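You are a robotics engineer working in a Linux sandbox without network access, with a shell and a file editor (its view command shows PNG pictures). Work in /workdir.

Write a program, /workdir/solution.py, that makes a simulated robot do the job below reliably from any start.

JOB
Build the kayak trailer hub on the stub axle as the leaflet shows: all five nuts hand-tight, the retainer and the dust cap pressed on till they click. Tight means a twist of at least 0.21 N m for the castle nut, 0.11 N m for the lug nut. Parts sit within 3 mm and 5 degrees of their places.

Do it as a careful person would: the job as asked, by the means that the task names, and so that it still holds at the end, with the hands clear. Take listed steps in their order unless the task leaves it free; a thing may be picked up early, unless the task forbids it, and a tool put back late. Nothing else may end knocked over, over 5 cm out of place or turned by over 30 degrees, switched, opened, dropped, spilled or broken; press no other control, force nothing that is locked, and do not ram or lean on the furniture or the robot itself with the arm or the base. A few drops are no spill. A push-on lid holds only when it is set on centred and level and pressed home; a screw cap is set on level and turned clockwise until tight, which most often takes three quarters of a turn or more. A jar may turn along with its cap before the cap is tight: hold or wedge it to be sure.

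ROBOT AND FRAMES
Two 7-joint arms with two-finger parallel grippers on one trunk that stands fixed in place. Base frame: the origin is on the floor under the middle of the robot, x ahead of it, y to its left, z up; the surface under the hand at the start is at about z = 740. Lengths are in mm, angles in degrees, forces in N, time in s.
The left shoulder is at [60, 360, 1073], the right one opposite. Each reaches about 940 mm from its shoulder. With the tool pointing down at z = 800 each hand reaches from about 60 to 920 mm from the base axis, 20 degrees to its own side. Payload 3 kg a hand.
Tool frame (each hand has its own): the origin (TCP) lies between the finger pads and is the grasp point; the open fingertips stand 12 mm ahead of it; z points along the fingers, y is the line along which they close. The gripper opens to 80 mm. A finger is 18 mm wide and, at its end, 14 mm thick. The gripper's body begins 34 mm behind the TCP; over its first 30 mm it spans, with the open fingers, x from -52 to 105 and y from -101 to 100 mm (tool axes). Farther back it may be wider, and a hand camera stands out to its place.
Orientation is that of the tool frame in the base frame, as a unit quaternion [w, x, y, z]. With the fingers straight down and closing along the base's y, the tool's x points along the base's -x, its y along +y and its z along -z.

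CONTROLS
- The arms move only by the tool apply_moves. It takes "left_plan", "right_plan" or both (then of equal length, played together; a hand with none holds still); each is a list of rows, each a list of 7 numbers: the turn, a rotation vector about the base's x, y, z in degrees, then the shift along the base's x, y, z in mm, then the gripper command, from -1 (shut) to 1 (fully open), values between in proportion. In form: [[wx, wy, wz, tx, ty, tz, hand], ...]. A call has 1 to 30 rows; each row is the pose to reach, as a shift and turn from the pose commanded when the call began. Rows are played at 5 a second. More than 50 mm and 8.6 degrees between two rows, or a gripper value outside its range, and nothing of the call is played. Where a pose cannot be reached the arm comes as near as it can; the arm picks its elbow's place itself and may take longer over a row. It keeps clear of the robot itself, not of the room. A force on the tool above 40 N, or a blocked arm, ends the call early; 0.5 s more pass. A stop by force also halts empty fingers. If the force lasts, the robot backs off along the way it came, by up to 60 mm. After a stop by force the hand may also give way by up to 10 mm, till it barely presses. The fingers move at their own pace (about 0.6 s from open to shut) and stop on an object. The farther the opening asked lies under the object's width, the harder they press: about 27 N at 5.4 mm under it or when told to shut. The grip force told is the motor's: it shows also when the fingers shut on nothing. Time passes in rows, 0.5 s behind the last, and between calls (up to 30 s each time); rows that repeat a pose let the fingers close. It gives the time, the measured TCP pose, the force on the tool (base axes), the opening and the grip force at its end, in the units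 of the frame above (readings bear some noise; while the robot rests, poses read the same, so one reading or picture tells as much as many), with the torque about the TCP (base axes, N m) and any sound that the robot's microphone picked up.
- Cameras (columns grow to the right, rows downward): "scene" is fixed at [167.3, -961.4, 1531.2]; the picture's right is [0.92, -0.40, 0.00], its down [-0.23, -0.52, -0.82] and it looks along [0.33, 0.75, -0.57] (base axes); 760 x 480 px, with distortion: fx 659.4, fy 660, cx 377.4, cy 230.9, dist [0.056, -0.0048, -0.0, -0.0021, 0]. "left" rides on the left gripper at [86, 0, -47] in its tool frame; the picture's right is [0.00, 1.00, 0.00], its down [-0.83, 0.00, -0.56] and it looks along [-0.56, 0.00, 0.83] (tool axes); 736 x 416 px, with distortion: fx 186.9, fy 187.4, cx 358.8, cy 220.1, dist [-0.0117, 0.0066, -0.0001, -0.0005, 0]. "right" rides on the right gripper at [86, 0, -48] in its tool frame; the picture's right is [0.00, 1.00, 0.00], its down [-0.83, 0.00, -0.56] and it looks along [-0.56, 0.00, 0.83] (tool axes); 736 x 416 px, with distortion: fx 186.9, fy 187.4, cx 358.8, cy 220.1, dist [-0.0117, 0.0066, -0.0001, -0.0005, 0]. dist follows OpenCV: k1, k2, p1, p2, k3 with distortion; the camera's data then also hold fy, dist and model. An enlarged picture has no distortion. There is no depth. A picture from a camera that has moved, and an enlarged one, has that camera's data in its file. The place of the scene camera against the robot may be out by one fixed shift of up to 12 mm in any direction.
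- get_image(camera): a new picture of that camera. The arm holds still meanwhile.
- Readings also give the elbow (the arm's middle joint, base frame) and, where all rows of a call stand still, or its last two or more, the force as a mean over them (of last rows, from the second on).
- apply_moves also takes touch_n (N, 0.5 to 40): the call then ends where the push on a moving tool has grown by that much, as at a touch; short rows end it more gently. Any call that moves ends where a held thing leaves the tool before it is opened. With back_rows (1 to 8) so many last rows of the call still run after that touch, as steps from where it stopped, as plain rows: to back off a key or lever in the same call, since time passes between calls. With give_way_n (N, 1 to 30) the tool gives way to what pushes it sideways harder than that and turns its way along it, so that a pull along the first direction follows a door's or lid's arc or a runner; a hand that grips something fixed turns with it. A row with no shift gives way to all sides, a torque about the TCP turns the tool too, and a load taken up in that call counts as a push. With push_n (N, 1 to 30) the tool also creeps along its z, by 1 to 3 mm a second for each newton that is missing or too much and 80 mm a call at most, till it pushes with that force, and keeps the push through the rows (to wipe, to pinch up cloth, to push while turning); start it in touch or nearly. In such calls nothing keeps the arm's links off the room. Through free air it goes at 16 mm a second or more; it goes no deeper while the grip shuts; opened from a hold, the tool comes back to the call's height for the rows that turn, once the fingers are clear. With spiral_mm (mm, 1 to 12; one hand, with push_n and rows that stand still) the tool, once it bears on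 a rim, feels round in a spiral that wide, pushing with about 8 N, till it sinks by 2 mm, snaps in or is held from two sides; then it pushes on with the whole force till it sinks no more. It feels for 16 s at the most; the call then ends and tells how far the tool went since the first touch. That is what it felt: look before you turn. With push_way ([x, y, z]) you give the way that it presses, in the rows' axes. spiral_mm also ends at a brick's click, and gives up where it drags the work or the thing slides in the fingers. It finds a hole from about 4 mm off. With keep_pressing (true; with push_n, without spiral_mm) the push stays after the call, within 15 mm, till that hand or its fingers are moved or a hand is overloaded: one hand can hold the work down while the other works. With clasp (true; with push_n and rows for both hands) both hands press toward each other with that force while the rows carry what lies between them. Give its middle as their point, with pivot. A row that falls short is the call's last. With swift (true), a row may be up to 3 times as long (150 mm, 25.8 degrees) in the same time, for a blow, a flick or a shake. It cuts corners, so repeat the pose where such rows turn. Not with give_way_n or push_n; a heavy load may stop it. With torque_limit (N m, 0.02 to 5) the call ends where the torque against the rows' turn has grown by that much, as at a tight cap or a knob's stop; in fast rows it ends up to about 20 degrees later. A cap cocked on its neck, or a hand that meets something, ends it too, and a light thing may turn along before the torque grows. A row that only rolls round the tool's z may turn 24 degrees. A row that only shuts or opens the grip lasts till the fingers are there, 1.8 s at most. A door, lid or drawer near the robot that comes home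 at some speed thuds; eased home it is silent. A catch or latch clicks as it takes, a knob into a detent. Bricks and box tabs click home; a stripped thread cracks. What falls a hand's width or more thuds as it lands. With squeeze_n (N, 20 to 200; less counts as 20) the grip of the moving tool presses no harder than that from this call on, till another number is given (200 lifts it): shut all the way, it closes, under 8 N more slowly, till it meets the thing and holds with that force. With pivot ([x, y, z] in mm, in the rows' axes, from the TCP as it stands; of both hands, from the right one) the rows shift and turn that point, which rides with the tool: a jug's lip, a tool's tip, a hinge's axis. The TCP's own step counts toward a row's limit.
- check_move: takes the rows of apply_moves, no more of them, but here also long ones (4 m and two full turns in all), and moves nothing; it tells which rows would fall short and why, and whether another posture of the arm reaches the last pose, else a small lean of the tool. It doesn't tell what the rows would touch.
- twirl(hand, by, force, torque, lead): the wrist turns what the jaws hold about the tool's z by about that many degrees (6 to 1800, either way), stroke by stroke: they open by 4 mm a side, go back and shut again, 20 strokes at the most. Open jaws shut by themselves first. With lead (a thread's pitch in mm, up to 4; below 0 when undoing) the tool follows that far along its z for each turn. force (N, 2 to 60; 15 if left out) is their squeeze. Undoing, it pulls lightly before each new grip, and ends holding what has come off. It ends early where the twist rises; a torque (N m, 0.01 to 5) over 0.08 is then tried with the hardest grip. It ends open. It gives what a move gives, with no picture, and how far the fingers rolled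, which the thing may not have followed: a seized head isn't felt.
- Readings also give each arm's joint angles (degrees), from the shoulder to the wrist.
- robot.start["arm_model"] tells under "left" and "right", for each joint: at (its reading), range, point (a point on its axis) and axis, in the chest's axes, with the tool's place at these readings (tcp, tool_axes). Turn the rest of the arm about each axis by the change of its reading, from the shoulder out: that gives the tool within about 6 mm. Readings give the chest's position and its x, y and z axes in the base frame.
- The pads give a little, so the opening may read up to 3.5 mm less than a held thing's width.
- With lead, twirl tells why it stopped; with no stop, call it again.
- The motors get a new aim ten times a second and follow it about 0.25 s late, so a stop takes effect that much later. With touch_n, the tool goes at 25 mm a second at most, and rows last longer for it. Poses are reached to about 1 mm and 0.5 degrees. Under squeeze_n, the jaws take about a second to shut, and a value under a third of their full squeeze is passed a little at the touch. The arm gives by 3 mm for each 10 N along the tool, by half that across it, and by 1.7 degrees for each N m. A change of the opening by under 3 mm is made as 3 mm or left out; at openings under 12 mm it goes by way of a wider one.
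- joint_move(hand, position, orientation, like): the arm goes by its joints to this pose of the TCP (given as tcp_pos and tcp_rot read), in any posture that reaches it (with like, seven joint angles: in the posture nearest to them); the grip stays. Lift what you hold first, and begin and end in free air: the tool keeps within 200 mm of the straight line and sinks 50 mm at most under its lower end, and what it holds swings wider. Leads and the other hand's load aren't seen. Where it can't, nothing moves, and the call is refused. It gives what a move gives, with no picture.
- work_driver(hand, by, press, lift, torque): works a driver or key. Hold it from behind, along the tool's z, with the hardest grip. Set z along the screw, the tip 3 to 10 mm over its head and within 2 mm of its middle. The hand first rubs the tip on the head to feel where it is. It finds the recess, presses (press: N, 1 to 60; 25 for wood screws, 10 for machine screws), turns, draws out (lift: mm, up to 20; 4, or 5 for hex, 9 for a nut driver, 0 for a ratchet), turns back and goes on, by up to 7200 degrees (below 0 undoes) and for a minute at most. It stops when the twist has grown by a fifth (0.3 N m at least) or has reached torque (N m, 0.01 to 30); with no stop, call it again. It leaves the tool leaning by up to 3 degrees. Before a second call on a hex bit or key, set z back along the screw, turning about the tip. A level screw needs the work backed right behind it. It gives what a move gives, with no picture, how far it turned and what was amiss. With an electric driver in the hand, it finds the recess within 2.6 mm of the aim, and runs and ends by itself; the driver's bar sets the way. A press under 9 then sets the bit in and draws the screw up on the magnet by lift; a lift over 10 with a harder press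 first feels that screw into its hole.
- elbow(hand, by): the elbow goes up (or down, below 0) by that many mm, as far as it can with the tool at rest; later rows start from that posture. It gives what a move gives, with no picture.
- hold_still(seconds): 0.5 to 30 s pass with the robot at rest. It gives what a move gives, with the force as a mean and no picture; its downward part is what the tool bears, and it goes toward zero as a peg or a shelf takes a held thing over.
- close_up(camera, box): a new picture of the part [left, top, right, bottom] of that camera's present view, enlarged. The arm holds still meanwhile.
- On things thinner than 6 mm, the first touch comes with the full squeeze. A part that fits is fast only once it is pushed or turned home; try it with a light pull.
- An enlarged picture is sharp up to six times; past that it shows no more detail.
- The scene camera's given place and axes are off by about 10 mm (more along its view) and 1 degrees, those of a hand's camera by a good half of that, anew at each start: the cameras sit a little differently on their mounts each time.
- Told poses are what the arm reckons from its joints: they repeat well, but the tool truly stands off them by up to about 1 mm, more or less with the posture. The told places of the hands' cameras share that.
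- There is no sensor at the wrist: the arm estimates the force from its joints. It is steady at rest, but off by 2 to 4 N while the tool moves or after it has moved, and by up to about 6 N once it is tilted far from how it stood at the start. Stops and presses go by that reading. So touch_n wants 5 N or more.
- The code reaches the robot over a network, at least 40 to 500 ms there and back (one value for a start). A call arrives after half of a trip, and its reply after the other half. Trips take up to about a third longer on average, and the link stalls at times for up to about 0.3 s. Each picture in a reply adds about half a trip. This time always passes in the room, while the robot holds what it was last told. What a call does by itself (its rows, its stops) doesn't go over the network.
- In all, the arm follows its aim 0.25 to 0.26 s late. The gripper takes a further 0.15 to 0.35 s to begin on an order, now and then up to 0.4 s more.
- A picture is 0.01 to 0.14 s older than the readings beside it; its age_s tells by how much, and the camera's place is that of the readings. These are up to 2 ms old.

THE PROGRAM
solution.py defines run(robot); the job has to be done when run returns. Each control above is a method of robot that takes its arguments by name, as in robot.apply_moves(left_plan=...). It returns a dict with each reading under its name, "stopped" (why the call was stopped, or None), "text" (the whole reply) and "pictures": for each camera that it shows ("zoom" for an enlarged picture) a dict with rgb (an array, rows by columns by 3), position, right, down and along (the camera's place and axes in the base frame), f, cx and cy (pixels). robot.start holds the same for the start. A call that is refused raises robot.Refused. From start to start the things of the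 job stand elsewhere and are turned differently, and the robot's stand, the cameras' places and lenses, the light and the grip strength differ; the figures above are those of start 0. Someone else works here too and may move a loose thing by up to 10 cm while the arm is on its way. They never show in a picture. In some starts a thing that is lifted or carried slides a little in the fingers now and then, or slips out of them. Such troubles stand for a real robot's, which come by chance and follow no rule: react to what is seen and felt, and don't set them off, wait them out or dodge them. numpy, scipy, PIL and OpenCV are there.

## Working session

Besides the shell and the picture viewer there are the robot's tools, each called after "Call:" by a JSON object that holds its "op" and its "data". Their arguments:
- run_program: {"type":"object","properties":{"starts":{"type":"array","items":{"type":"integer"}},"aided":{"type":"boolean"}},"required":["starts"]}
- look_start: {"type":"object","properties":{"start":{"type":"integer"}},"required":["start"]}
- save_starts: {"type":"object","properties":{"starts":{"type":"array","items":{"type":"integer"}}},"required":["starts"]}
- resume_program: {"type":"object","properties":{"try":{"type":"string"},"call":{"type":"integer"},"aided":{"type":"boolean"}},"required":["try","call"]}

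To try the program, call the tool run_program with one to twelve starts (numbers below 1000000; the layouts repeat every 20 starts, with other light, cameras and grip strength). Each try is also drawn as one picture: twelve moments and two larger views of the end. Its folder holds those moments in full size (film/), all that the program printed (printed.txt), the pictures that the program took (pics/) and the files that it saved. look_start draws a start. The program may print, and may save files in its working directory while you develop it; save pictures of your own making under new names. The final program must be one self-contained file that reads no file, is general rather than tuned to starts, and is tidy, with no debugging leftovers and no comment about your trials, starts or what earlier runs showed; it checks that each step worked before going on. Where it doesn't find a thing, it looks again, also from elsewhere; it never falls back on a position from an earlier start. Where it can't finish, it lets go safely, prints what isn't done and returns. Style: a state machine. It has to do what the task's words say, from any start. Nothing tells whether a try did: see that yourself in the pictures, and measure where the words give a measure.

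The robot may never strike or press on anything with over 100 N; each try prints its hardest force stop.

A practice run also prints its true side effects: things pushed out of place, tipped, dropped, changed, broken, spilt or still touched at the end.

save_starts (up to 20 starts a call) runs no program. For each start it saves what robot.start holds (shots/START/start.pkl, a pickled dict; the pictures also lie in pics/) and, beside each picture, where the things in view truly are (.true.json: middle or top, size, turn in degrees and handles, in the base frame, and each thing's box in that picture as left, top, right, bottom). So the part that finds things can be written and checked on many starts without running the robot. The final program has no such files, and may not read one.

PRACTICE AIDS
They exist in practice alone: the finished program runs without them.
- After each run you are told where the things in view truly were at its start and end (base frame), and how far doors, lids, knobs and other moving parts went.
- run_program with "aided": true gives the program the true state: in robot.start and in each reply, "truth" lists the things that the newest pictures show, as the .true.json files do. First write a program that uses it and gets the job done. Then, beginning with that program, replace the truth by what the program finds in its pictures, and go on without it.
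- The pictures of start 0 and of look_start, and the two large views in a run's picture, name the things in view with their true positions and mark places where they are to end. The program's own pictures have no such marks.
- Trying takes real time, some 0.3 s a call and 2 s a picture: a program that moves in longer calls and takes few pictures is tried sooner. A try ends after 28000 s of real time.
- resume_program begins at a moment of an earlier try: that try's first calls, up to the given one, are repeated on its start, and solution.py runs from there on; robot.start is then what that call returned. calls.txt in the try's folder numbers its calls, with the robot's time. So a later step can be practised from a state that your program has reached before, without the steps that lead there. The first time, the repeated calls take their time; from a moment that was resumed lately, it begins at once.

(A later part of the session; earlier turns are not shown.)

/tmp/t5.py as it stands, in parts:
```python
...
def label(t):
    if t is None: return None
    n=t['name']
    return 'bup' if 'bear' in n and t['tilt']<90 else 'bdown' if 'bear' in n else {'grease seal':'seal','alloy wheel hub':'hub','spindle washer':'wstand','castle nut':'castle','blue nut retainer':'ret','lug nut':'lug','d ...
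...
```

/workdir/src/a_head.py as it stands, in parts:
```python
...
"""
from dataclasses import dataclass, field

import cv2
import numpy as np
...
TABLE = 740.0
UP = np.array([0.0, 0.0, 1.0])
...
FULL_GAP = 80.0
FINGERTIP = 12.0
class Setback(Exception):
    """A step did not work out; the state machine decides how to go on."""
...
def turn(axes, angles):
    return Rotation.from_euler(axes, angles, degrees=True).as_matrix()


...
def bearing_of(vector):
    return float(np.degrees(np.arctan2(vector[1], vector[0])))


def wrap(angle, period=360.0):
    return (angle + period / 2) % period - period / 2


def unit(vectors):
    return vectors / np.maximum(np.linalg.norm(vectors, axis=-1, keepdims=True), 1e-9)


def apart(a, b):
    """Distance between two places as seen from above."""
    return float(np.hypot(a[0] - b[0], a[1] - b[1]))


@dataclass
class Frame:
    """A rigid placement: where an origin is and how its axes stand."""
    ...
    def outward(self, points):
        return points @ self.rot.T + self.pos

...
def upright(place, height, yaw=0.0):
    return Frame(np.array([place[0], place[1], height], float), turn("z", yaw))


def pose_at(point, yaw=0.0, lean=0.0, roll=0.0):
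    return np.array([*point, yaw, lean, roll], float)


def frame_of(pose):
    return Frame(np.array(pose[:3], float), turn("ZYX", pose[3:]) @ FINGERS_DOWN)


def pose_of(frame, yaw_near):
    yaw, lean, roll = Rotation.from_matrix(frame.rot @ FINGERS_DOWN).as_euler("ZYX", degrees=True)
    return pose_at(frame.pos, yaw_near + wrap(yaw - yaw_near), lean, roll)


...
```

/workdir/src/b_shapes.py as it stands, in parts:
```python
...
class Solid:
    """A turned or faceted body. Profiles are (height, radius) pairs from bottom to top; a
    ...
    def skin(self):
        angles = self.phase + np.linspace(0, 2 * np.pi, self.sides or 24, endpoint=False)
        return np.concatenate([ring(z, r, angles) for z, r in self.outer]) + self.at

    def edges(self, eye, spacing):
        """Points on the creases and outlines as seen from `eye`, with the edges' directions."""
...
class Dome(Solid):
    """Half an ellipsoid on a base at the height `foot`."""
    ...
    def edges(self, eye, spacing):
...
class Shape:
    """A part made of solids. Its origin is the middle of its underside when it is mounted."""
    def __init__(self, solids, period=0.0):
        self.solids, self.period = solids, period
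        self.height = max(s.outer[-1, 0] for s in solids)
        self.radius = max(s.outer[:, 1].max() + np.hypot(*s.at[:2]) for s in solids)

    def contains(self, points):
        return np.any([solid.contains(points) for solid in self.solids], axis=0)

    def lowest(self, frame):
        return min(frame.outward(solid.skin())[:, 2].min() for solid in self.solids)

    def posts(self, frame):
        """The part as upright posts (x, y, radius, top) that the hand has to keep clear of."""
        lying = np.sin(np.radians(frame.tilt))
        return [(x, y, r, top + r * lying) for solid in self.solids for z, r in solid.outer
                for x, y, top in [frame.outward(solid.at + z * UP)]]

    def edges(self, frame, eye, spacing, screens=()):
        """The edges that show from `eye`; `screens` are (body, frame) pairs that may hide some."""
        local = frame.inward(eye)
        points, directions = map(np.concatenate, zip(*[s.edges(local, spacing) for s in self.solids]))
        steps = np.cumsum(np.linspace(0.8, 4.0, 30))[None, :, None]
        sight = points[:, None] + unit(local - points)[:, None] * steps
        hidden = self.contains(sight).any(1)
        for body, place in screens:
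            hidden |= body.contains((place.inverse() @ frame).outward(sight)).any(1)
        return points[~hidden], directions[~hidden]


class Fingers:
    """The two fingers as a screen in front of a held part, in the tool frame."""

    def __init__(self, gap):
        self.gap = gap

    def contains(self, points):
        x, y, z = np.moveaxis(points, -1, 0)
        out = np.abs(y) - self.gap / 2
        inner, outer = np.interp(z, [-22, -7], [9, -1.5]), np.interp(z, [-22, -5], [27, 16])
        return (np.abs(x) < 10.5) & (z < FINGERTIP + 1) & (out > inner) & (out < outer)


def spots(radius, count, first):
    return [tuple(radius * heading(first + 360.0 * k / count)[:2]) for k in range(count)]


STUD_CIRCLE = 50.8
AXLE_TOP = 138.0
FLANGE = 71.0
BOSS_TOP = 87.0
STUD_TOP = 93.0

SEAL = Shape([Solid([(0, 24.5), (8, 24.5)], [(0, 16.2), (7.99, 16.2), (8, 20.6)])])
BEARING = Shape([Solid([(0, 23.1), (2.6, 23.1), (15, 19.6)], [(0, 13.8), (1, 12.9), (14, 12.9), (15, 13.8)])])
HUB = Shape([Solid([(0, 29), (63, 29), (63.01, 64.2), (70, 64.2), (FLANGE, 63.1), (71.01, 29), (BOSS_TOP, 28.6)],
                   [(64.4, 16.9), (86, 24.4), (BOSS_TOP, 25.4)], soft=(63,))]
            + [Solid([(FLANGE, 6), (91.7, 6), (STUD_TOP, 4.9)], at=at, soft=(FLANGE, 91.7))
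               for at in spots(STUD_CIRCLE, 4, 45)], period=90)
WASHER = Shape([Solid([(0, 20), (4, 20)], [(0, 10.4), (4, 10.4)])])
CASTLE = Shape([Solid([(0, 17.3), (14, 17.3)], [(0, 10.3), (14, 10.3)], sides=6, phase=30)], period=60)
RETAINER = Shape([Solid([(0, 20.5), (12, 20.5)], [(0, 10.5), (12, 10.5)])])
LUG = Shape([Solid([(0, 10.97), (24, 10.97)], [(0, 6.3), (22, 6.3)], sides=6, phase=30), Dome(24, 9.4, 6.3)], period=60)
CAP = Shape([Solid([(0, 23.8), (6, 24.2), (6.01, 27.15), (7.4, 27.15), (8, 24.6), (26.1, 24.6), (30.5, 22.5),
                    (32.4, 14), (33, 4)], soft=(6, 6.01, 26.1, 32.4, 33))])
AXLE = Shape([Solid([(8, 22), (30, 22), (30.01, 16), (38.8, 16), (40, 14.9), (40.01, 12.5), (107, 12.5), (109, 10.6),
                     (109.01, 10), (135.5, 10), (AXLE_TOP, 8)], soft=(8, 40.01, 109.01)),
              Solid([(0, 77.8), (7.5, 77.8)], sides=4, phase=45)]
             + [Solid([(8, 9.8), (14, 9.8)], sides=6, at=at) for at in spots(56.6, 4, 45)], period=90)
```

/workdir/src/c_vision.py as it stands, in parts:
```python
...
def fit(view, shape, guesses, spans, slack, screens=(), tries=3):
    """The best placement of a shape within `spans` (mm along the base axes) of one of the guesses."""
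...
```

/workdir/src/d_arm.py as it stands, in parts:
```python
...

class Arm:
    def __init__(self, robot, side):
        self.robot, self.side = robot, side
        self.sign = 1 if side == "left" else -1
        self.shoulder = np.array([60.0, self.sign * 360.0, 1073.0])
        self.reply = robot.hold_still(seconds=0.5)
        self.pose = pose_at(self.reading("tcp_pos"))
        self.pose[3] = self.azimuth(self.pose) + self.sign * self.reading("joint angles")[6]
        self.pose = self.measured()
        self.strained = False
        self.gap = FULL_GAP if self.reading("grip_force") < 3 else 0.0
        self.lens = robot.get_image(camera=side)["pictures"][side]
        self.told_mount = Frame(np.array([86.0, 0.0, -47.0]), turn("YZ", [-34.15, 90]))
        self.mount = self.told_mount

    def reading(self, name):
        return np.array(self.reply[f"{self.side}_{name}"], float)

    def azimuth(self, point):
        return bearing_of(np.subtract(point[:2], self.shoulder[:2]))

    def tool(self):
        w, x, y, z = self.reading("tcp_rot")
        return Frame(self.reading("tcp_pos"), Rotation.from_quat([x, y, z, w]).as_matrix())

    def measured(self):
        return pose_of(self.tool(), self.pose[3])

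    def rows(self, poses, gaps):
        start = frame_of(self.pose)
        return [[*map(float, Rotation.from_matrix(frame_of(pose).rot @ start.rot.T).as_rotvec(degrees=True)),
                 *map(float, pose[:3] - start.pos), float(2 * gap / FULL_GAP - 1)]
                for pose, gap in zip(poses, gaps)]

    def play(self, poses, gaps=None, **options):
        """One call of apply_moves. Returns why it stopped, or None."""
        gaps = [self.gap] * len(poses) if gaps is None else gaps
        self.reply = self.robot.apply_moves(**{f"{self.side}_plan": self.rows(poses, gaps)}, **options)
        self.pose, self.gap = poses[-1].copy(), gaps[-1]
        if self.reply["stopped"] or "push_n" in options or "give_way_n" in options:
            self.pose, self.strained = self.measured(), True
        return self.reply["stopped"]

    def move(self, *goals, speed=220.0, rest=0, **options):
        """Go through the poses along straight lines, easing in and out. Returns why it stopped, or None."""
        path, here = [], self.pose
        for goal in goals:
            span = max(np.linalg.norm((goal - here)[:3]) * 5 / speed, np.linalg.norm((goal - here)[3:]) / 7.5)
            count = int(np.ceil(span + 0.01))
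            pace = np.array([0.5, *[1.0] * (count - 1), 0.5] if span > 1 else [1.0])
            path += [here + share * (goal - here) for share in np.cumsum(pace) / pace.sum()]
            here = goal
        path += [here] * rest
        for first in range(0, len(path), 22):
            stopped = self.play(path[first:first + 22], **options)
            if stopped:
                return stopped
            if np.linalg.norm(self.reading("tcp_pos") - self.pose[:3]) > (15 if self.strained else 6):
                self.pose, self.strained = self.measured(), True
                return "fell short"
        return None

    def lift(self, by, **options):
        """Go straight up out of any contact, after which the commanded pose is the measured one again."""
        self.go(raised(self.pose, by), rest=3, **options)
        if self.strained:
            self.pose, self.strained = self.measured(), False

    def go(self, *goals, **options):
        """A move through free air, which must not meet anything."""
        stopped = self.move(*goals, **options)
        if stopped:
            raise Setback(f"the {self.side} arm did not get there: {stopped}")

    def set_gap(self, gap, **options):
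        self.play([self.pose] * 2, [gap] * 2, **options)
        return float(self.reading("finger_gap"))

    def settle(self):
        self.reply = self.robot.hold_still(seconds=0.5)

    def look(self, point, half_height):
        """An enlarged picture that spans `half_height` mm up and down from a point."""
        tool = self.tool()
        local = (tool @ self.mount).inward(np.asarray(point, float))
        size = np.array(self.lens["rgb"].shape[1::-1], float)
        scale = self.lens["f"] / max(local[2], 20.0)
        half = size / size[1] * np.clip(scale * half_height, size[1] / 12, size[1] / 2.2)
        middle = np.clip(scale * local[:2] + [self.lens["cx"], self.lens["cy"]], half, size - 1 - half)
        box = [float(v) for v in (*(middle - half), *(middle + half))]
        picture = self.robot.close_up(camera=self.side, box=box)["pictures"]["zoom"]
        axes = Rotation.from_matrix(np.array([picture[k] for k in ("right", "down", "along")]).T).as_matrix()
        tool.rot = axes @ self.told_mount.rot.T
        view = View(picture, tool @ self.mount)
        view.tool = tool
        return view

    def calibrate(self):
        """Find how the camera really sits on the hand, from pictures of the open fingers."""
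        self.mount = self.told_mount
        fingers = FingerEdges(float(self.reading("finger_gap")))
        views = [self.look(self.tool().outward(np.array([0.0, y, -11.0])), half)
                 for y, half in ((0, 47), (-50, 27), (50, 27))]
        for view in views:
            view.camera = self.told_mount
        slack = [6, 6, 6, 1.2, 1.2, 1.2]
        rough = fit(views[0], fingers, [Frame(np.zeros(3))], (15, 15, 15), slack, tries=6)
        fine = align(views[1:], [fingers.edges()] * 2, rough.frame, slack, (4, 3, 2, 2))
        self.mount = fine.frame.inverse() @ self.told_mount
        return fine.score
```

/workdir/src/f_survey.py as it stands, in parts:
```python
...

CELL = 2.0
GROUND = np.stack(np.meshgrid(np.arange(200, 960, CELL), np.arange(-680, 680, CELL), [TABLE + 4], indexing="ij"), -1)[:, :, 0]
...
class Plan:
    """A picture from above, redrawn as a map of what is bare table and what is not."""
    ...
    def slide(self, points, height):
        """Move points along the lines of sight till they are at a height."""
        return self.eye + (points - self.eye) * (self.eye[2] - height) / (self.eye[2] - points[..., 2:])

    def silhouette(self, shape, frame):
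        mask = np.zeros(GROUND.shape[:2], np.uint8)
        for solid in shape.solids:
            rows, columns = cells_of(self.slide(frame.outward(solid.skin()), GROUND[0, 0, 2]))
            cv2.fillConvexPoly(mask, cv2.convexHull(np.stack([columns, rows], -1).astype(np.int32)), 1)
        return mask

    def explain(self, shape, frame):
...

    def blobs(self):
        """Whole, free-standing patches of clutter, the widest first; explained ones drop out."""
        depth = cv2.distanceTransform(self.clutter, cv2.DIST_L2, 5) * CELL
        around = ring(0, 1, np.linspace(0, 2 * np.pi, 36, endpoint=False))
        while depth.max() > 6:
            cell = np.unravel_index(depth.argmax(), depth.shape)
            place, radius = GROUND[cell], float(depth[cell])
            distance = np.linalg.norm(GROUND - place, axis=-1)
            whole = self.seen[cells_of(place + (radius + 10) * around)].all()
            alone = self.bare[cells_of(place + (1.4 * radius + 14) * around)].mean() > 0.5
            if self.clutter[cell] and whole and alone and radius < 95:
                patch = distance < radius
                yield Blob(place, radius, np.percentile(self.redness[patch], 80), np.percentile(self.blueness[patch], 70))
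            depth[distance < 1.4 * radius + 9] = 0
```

```bash
cd /workdir && cp -r src /tmp/src_ctx2 && python3 - <<'E'
import re
p='src/a_head.py'; s=open(p).read()
s=s.replace("""from dataclasses import dataclass, field
""","""from dataclasses import dataclass, field
from enum import Enum, auto
""")
s=s.replace("""def pose_at(point,""","""def crossing(eyes, points):
    \"\"\"Where the lines of sight from several eyes through several points meet.\"\"\"
    across = [np.eye(3) - np.outer(ray, ray) for ray in unit(np.subtract(points, eyes))]
    return np.linalg.solve(sum(across), sum(a @ point for a, point in zip(across, points)))


def pose_at(point,""")
s+='''

def shifted(pose, by):
    return pose + [*by, 0, 0, 0]


def turned(pose, by):
    return pose + [0, 0, 0, by, 0, 0]
'''
open(p,'w').write(s)

p='src/b_shapes.py'; s=open(p).read()
a=s.index("    def posts(self, frame):"); b=s.index("    def edges(self, frame, eye, spacing, screens=()):")
s=s[:a]+'''    def middle(self, frame):
        return frame.outward(self.height / 2 * UP)

    def resting(self, place, tilt=0.0, yaw=0.0, floor=TABLE):
        """The frame of the shape when it rests on a floor with its middle over a place."""
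        rot = turn("ZY", [yaw, tilt])
        frame = Frame(np.array([place[0], place[1], 0.0]) - rot[:, 2] * self.height / 2, rot)
        return Frame(frame.pos + (floor - self.lowest(frame)) * UP, rot)

'''+s[b:]
s=s.replace('''    def lowest(self, frame):
        return min(frame.outward(solid.skin())[:, 2].min() for solid in self.solids)
''','''    def lowest(self, frame):
        return frame.outward(self.skin)[:, 2].min()
''')
s=s.replace('''for s in solids)

    def contains''','''for s in solids)
        self.skin = np.concatenate([s.skin() for s in solids])

    def contains''')
s=s.replace('''class Fingers:''','''class Kind(Shape):
    """A part of the kit. `seat` is the height of its underside over the table when it is home,
    `width` what the fingers close on, and `tips` how far over its underside the fingertips go."""

    def __init__(self, name, solids, seat=0.0, width=0.0, tips=0.0, period=0.0):
        super().__init__(solids, period)
        self.name, self.seat, self.width, self.tips = name, seat, width, tips


class Fingers:''')
s=s[:s.index("STUD_CIRCLE = 50.8")]+'''AXLE_TOP = 138.0
FLANGE = 71.0
BOSS_TOP = 87.0
STUD_TOP = 93.0
STUDS = spots(50.8, 4, 45)
STAND_TOP = 17.5
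LUG_CORNERS = 22.0

SEAL = Kind("grease seal", [Solid([(0, 24.5), (8, 24.5)], [(0, 16.2), (7.99, 16.2), (8, 20.6)])],
            seat=32, width=49, tips=1.5)
INNER = Kind("inner bearing", [Solid([(0, 23.1), (2.6, 23.1), (15, 19.6)], [(0, 13.8), (1, 12.9), (14, 12.9), (15, 13.8)])],
             seat=40, width=46, tips=1.0)
HUB = Kind("hub", [Solid([(0, 29), (63, 29), (63.01, 64.2), (70, 64.2), (FLANGE, 63.1), (71.01, 29), (BOSS_TOP, 28.6)],
                         [(64.4, 16.9), (86, 24.4), (BOSS_TOP, 25.4)], soft=(63,))]
           + [Solid([(FLANGE, 6), (91.7, 6), (STUD_TOP, 4.9)], at=at, soft=(FLANGE, 91.7)) for at in STUDS],
           seat=30.5, width=59, tips=FLANGE + 1.5, period=90)
OUTER = Kind("outer bearing", [Solid([(0, 19.6), (12.4, 23.1), (15, 23.1)], [(0, 13.8), (1, 12.9), (14, 12.9), (15, 13.8)])],
             seat=95, width=46, tips=10.5)
WASHER = Kind("washer", [Solid([(0, 20), (4, 20)], [(0, 10.4), (4, 10.4)])], seat=110, width=40, tips=-1.5)
CASTLE = Kind("castle nut", [Solid([(0, 17.3), (14, 17.3)], [(0, 10.3), (14, 10.3)], sides=6, phase=30)],
              seat=114, width=30, tips=6.5, period=60)
RETAINER = Kind("retainer", [Solid([(0, 20.5), (12, 20.5)], [(0, 10.5), (12, 10.5)])], seat=122, width=41, tips=2.5)
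LUG = Kind("lug nut", [Solid([(0, 10.97), (24, 10.97)], [(0, 6.3), (22, 6.3)], sides=6, phase=30), Dome(24, 9.4, 6.3)],
           seat=102.3, width=19, tips=10, period=60)
CAP = Kind("dust cap", [Solid([(0, 23.8), (6, 24.2), (6.01, 27.15), (7.4, 27.15), (8, 24.6), (26.1, 24.6), (30.5, 22.5),
                               (32.4, 14), (33, 4)], soft=(6, 6.01, 26.1, 32.4, 33))], seat=112, width=49.5, tips=13)
LEAFLET = (SEAL, INNER, HUB, OUTER, WASHER, CASTLE, RETAINER, LUG, LUG, LUG, LUG, CAP)

AXLE = Kind("stub axle", [Solid([(8, 22), (30, 22), (30.01, 16), (38.8, 16), (40, 14.9), (40.01, 12.5), (107, 12.5),
                                 (109, 10.6), (109.01, 10), (135.5, 10), (AXLE_TOP, 8)], soft=(8, 40.01, 109.01)),
                          Solid([(0, 77.8), (7.5, 77.8)], sides=4, phase=45)]
            + [Solid([(8, 9.8), (14, 9.8)], sides=6, at=at) for at in spots(56.6, 4, 45)], period=90)
AXLE_TIP = Shape([Solid([(124, 10), (135.5, 10), (AXLE_TOP, 8)], soft=(124,))])
STAND = Kind("washer stand", [Solid([(0, 46), (8, 46)]), Solid([(8, 14), (24, 14)])])
'''
open(p,'w').write(s)

p='src/d_arm.py'; s=open(p).read()
a=s.index("class Arm:"); b=s.index("    def look(self, point, half_height):")
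s=s[:a]+'''class Arm:
    def __init__(self, robot, side):
        self.robot, self.side = robot, side
        self.sign = 1 if side == "left" else -1
        self.shoulder = np.array([60.0, self.sign * 360.0, 1073.0])
        self.settle()
        self.sync()
        self.gap = FULL_GAP
        self.sounds = []
        self.lens = robot.get_image(camera=side)["pictures"][side]
        self.told_mount = Frame(np.array([86.0, 0.0, -47.0]), turn("YZ", [-34.15, 90]))
        self.mount = self.told_mount
        self.axle = None

    def reading(self, name):
        return np.array(self.reply[f"{self.side}_{name}"], float)

    def azimuth(self, point):
        return bearing_of(np.subtract(point[:2], self.shoulder[:2]))

    def tool(self):
        w, x, y, z = self.reading("tcp_rot")
        return Frame(self.reading("tcp_pos"), Rotation.from_quat([x, y, z, w]).as_matrix())

    def wound(self, pose, period=360.0):
        """The same pose with the yaw that lies nearest to the middle of the last joint's range."""
        return turned(pose, wrap(self.winding(pose), period) - self.winding(pose))

    def winding(self, pose):
        return pose[3] - self.azimuth(pose) + 45.0 * self.sign

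    def strain(self, pose):
        """How awkward a pose is for this arm: about 0 to 3, and infinite out of reach."""
        axis = frame_of(pose).axis
        wrist = pose[:3] - 207.0 * axis - self.shoulder
        stretch = np.hypot(wrist @ axis, np.linalg.norm(np.cross(wrist, axis)) - 88.0)
        if not 220 < stretch < 700 or abs(self.winding(pose)) > 150:
            return np.inf
        return (max(0.0, stretch - 640) / 60 + max(0.0, 380 - stretch) / 80 + max(0.0, -self.sign * pose[1]) / 200
                + abs(pose[3] - self.azimuth(pose)) / 180)

    def can_follow(self, *goals):
        path, here = [], self.pose
        for goal in goals:
            path += list(np.linspace(here, goal, 2 + int(abs(goal[3] - here[3]) / 80))[1:])
            here = goal
        reply = self.robot.check_move(**{f"{self.side}_plan": self.rows(path, [self.gap] * len(path))})
        return f"{self.side} hand would fall short" not in reply

    def rows(self, poses, gaps):
        start = frame_of(self.pose)
        return [[*map(float, Rotation.from_matrix(frame_of(pose).rot @ start.rot.T).as_rotvec(degrees=True)),
                 *map(float, pose[:3] - start.pos), float(2 * gap / FULL_GAP - 1)]
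                for pose, gap in zip(poses, gaps)]

    def play(self, poses, gaps=None, **options):
        """One call of apply_moves. Returns why it stopped, or None."""
        gaps = [self.gap] * len(poses) if gaps is None else gaps
        self.reply = self.robot.apply_moves(**{f"{self.side}_plan": self.rows(poses, gaps)}, **options)
        self.pose, self.gap = poses[-1].copy(), gaps[-1]
        if "heard" in self.reply:
            self.sounds.append(str(self.reply["heard"]))
        if self.reply["stopped"]:
            self.sync()
        return self.reply["stopped"]

    def move(self, *goals, speed=220.0, **options):
        """Go through the poses along straight lines, easing in and out. Returns why it stopped, or None."""
        path, here = [], self.pose
        for goal in goals:
            span = max(np.linalg.norm((goal - here)[:3]) * 5 / speed, np.linalg.norm((goal - here)[3:]) / 7.5)
            count = int(np.ceil(span + 0.01))
            pace = np.array([0.5, *[1.0] * (count - 1), 0.5] if span > 1 else [1.0])
            path += [here + share * (goal - here) for share in np.cumsum(pace) / pace.sum()]
            here = goal
        for first in range(0, len(path), 22):
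            stopped = self.play(path[first:first + 22], **options)
            if stopped:
                return stopped
            if np.linalg.norm(self.reading("tcp_pos") - self.pose[:3]) > 15:
                self.sync()
                return "it fell short"
        return None

    def go(self, *goals, **options):
        """A move through free air, which must not meet anything. It ends at rest."""
        stopped = self.move(*goals, **options)
        if stopped:
            raise Setback(f"the {self.side} arm did not get there: {stopped}")
        self.settle()

    def trim(self, goal):
        """Take out what the arm is off from a pose in free air."""
        for _ in range(3):
            self.sync()
            if np.linalg.norm(self.pose[:3] - goal[:3]) < 0.25 and np.abs(self.pose[3:] - goal[3:]).max() < 0.3:
                break
            self.go(goal, speed=60)

    def feel(self, goal, force):
        """Go slowly to a pose. Returns whether the hand met something on the way."""
        stopped = self.move(goal, speed=25, touch_n=force)
        if stopped and "as was asked" not in stopped:
            raise Setback(f"the {self.side} arm was stopped: {stopped}")
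        return bool(stopped)

    def set_gap(self, gap):
        if gap != self.gap:
            self.play([self.pose] * 2, [gap] * 2)
        return float(self.reading("finger_gap"))

    def settle(self):
        self.reply = self.robot.hold_still(seconds=0.5)

    def sync(self):
        """Take the measured pose as the one that later rows start from."""
        tool = self.tool()
        self.pose = pose_of(tool, self.azimuth(tool.pos) + self.reading("joint angles")[6])

    def is_contorted(self):
        joints = self.reading("joint angles")
        return abs(joints[2]) > 45 or abs(joints[4]) > 60

    def untwist(self):
        """Get back into the plain posture with the elbow up; this needs free air all round."""
        w, x, y, z = np.roll(Rotation.from_matrix(frame_of(self.pose).rot).as_quat(), 1).tolist()
        self.robot.joint_move(hand=self.side, position=self.pose[:3].tolist(), orientation=[w, x, y, z],
                              like=[0, 20, 0, 100, 0, 60, 0])
        self.settle()
        self.sync()

'''+s[b:]
open(p,'w').write(s)
E
cat > src/e_room.py <<'E'


# ---------------------------------------------------------------- room for the hand

CELL = 2.0
GROUND = np.stack(np.meshgrid(np.arange(200, 960, CELL), np.arange(-720, 720, CELL), [TABLE + 4],
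                              indexing="ij"), -1)[:, :, 0]


def disc(radius):
    return cv2.getStructuringElement(cv2.MORPH_ELLIPSE, (2 * round(radius / CELL) + 1,) * 2)


def cells_of(points):
    """Row and column of the map cells under points."""
    cells = np.round((np.asarray(points)[..., :2] - GROUND[0, 0, :2]) / CELL).astype(int)
    return tuple(np.moveaxis(np.clip(cells, 0, np.array(GROUND.shape[:2]) - 1), -1, 0))


def footprint(points):
    mask = np.zeros(GROUND.shape[:2], np.uint8)
    rows, columns = cells_of(points)
    return cv2.fillConvexPoly(mask, cv2.convexHull(np.stack([columns, rows], -1).astype(np.int32)), 1) > 0


def box_skin(xs, ys, zs, step):
    """Points over the surface of a box."""
    axes = [np.linspace(a, b, int(np.ceil(abs(b - a) / step)) + 1) for a, b in (xs, ys, zs)]
    grid = np.stack(np.meshgrid(*axes, indexing="ij"), -1)
    outside = np.ones(grid.shape[:3], bool)
    outside[1:-1, 1:-1, 1:-1] = False
    return grid[outside]


HAND = np.concatenate([box_skin((-18, 18), (-96, 96), (-34, -55), 9), box_skin((-25, 25), (-103, 103), (-55, -100), 15),
                       box_skin((-53, 95), (-23, 23), (-40, -55), 9), box_skin((-53, 108), (-23, 23), (-55, -100), 15),
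                       box_skin((-50, 50), (-50, 50), (-110, -260), 20)])
FINGER = np.concatenate([box_skin((-9, 9), (0, 14.5), (FINGERTIP, -6), 4), box_skin((-10, 10), (4, 20), (-7, -14), 5),
                         box_skin((-10, 10), (9, 26), (-15, -33), 6)])


def finger_skin(gap):
    return np.concatenate([(FINGER + [0, gap / 2, 0]) * [1, side, 1] for side in (1, -1)])


def tip_drop(lean):
    """How far the lowest corner of a fingertip is under the TCP."""
    return FINGERTIP * np.cos(np.radians(lean)) + 9.0 * abs(np.sin(np.radians(lean)))


class Relief:
    """The heights over the table of everything that the hand has to keep clear of."""
    GRADES = ((2, 6), (6, 12), (12, 20))

    def __init__(self, scenery, things):
        self.heights = scenery.copy()
        for shape, frame in things:
            for solid in shape.solids:
                rings = frame.outward(solid.skin()).reshape(len(solid.outer), -1, 3)
                for band in map(np.concatenate, zip(rings, rings[1:])):
                    covered = footprint(band)
                    self.heights[covered] = np.maximum(self.heights[covered], band[:, 2].max() - TABLE)
        self.widened = {margin: cv2.dilate(self.heights, disc(margin)) for margin in np.unique(self.GRADES)}

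    def headroom(self, points, margin):
        """The least height of some points over the things within a margin round them."""
        tops = self.widened[margin][cells_of(points)]
        return np.min(points[:, 2] - TABLE - tops, initial=np.inf, where=tops > 0)

    def grade(self, pose, gap):
        """How well the hand fits in at a pose, from 0 (not at all) to 3 (easily)."""
        tool = frame_of(pose)
        fingers, hand = tool.outward(finger_skin(gap)), tool.outward(HAND)
        if hand[:, 2].min() < TABLE + 5:
            return 0
        return sum(self.headroom(fingers, near) > 2 + near / 3 and self.headroom(hand, far) > 2 + far / 2
                   for near, far in self.GRADES)
E
python3 - <<'E'
p='/workdir/src/f_survey.py'; s=open(p).read()
a=s.index("CELL = 2.0"); b=s.index("@dataclass\nclass Blob")
s=s[:a]+s[b:]
a=s.index("    def silhouette(self, shape, frame):"); b=s.index("    def blobs(self):")
s=s[:a]+'''    def silhouette(self, shape, frame):
        return np.any([footprint(self.slide(frame.outward(solid.skin()), GROUND[0, 0, 2])) for solid in shape.solids], 0)

    def explain(self, shape, frame):
        self.clutter[cv2.dilate(self.silhouette(shape, frame).astype(np.uint8), disc(6)) > 0] = 0

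'''+s[b:]
s=s.replace('''            alone = self.bare[cells_of(place + (1.4 * radius + 14) * around)].mean() > 0.5
            if self.clutter[cell] and whole and alone and radius < 95:''','''            alone = self.clutter[cells_of(place + (1.4 * radius + 14) * around)].mean() < 0.5
            if self.clutter[cell] and whole and alone and radius < 95 and apart(place, self.eye) < 270:''')
s+='''

@dataclass(eq=False)
class Item:
    """A thing that has been found. `stud` is where a lug nut sits on the hub."""
    kind: Kind
    frame: Frame
    score: float = 1.0
    loose: bool = True
    stud: int = None
    clicked: bool = False

    @property
    def middle(self):
        return self.kind.middle(self.frame)

    @property
    def lying(self):
        return 45 < self.frame.tilt < 135


# How things rest on the table: kind, tilt, height of the underside, height of the outline, its radius from, to.
STANCES = ((SEAL, 0, 0, 4, 20, 36), (INNER, 0, 0, 7, 10, 36), (OUTER, 0, 0, 10, 10, 36), (WASHER, 0, STAND_TOP, 12, 9, 42),
           (WASHER, 0, 0, 3, 9, 30), (CASTLE, 0, 0, 8, 10, 26), (RETAINER, 0, 0, 6, 16, 32), (LUG, 90, 0, 9, 0, 24),
           (LUG, 0, 0, 15, 0, 24), (CAP, 0, 0, 17, 18, 40), (HUB, 0, 0, 70, 62, 95), (AXLE, 0, 0, 6, 42, 66))


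def identify(view, plan, blob):
    """The thing that explains a blob best, or None."""
    found = []
    for kind, tilt, floor, crest, least, most in STANCES:
        wrong_colour = (kind is RETAINER) != (blob.blueness > 0.6) or (kind is SEAL and blob.redness < 0.15)
        if least < blob.radius <= most and not wrong_colour:
            place, span = plan.slide(blob.place, TABLE + crest), 18 if most > 40 else 12
            guesses = [kind.resting(place, tilt, yaw, TABLE + floor)
                       for yaw in np.arange(0, 360 if tilt == 90 else kind.period or 1, 15)]
            match = fit(view, kind, guesses, (span, span, 0), [5, 5, 1, 0.1, 0.1, 10], tries=4)
            filled = 1 - plan.bare[plan.silhouette(kind, match.frame)].mean()
            if match.score > (0.4 if least > 40 else 0.55) and filled > 0.7:
                found.append(Item(kind, match.frame, match.score, loose=kind is not AXLE))
    return max(found, key=lambda item: item.score, default=None)


class Table:
    """What is known of the table: the things on it, its free top and the scenery behind."""

    def __init__(self):
        self.items, self.plans = [], []
        self.top = np.zeros(GROUND.shape[:2], bool)
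        self.scenery = np.zeros(GROUND.shape[:2], np.float32)

    def find(self, kind, loose=None):
        return sorted((item for item in self.items if item.kind is kind and loose in (None, item.loose)),
                      key=lambda item: -item.score)

    def forget(self, item):
        self.items = [other for other in self.items if other is not item]

    def study(self, arm):
        """Take in what a hand camera sees from high above."""
        plan = Plan(arm.look((arm.tool() @ arm.mount).outward(np.array([0.0, -76.0, 300.0])), 216))
        self.plans.append(plan)
        for item in self.items:
            if item.loose and plan.bare[plan.silhouette(item.kind, item.frame)].mean() > 0.85:
                self.forget(item)
            else:
                plan.explain(item.kind, item.frame)
        for blob in plan.blobs():
            item = identify(arm.look(blob.place, max(42, 1.6 * blob.radius)), plan, blob)
            if item and all(apart(item.middle, other.middle) > 18 for other in self.items if other.kind is not STAND):
                self.items.append(item)
                plan.explain(item.kind, item.frame)
                if item.kind is WASHER and item.frame.pos[2] > TABLE + STAND_TOP / 2:
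                    self.items = [other for other in self.items if other.kind is not STAND]
                    self.items.append(Item(STAND, upright(item.middle, TABLE), loose=False))
                    plan.explain(STAND, self.items[-1].frame)

    def chart(self):
        """Map the free top, and the leaflet and what else stands behind the work, from the views so far."""
        for plan in self.plans:
            for item in self.items:
                plan.explain(item.kind, item.frame)
        clutter, bare = sum(plan.clutter for plan in self.plans), sum(plan.bare.astype(int) for plan in self.plans)
        seen = np.any([plan.seen for plan in self.plans], 0)
        other = cv2.morphologyEx((~seen | (clutter > 0) & (clutter >= bare)).astype(np.uint8), cv2.MORPH_OPEN, disc(12))
        axle = self.find(AXLE)[0].frame.pos
        labels, _ = ndimage.label(other == 0)
        self.top = labels == labels[cells_of(axle)]
        x = GROUND[..., 0]
        foot = ndimage.minimum_filter1d(np.where(~self.top & (x > axle[0] + 80), x, x.max()).min(0), 15)
        self.scenery = np.clip(2.0 * (x - foot + 4), 0, 280).astype(np.float32)

    def relief(self, without=(), more=()):
        return Relief(self.scenery, [(item.kind, item.frame) for item in self.items if item not in without] + list(more))
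'''
open(p,'w').write(s)
E
cat src/f_survey.py | head -60
```

```text
# ---------------------------------------------------------------- finding things on the table

@dataclass
class Blob:
    place: np.ndarray
    radius: float
    redness: float
    blueness: float


class Plan:
    """A picture from above, redrawn as a map of what is bare table and what is not."""

    def __init__(self, view):
        self.eye = view.camera.pos
        pixels = view.project(GROUND)
        fingertips = view.project(view.tool.outward(np.array([9.0, 0.0, FINGERTIP + 4])))
        self.seen = view.shows(pixels) & (pixels[..., 1] < fingertips[1])
        rgb = cv2.medianBlur(view.sample(cv2.GaussianBlur(view.rgb, (0, 0), 1), pixels), 3)
        red, green, blue = np.moveaxis(np.log(rgb + np.float32(12)), -1, 0)
        light, warmth, green_cast = (red + green + blue) / 3, red - blue, green - (red + blue) / 2
        wood = self.seen & (warmth > np.percentile(warmth[self.seen], 75) - 0.14)
        warmth_off, green_off = warmth - np.median(warmth[wood]), green_cast - np.median(green_cast[wood])
        odd = np.hypot(warmth_off / np.median(warmth[wood]), green_off / 0.3)
        plain = (self.seen & (odd < 0.45)).astype(np.float32)
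        usual = ((cv2.GaussianBlur(light * plain, (0, 0), 10) + 0.01 * np.median(light[wood]))
                 / (cv2.GaussianBlur(plain, (0, 0), 10) + 0.01))
        clutter = (self.seen & ((odd > 0.5) | (np.abs(light - usual) > 0.3))).astype(np.uint8)
        clutter = ndimage.binary_fill_holes(cv2.morphologyEx(clutter, cv2.MORPH_CLOSE, disc(4)))
        self.clutter = cv2.morphologyEx(clutter.astype(np.uint8), cv2.MORPH_OPEN, disc(4))
        self.bare = self.seen & (self.clutter == 0)
        self.redness, self.blueness = warmth_off / 2 - green_off, -warmth_off

    def slide(self, points, height):
        """Move points along the lines of sight till they are at a height."""
        return self.eye + (points - self.eye) * (self.eye[2] - height) / (self.eye[2] - points[..., 2:])

    def silhouette(self, shape, frame):
        return np.any([footprint(self.slide(frame.outward(solid.skin()), GROUND[0, 0, 2])) for solid in shape.solids], 0)

    def explain(self, shape, frame):
        self.clutter[cv2.dilate(self.silhouette(shape, frame).astype(np.uint8), disc(6)) > 0] = 0

    def blobs(self):
        """Whole, free-standing patches of clutter, the widest first; explained ones drop out."""
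        depth = cv2.distanceTransform(self.clutter, cv2.DIST_L2, 5) * CELL
        around = ring(0, 1, np.linspace(0, 2 * np.pi, 36, endpoint=False))
        while depth.max() > 6:
            cell = np.unravel_index(depth.argmax(), depth.shape)
            place, radius = GROUND[cell], float(depth[cell])
            distance = np.linalg.norm(GROUND - place, axis=-1)
            whole = self.seen[cells_of(place + (radius + 10) * around)].all()
            alone = self.clutter[cells_of(place + (1.4 * radius + 14) * around)].mean() < 0.5
            if self.clutter[cell] and whole and alone and radius < 95 and apart(place, self.eye) < 270:
                patch = distance < radius
                yield Blob(place, radius, np.percentile(self.redness[patch], 80), np.percentile(self.blueness[patch], 70))
            depth[distance < 1.4 * radius + 9] = 0
```

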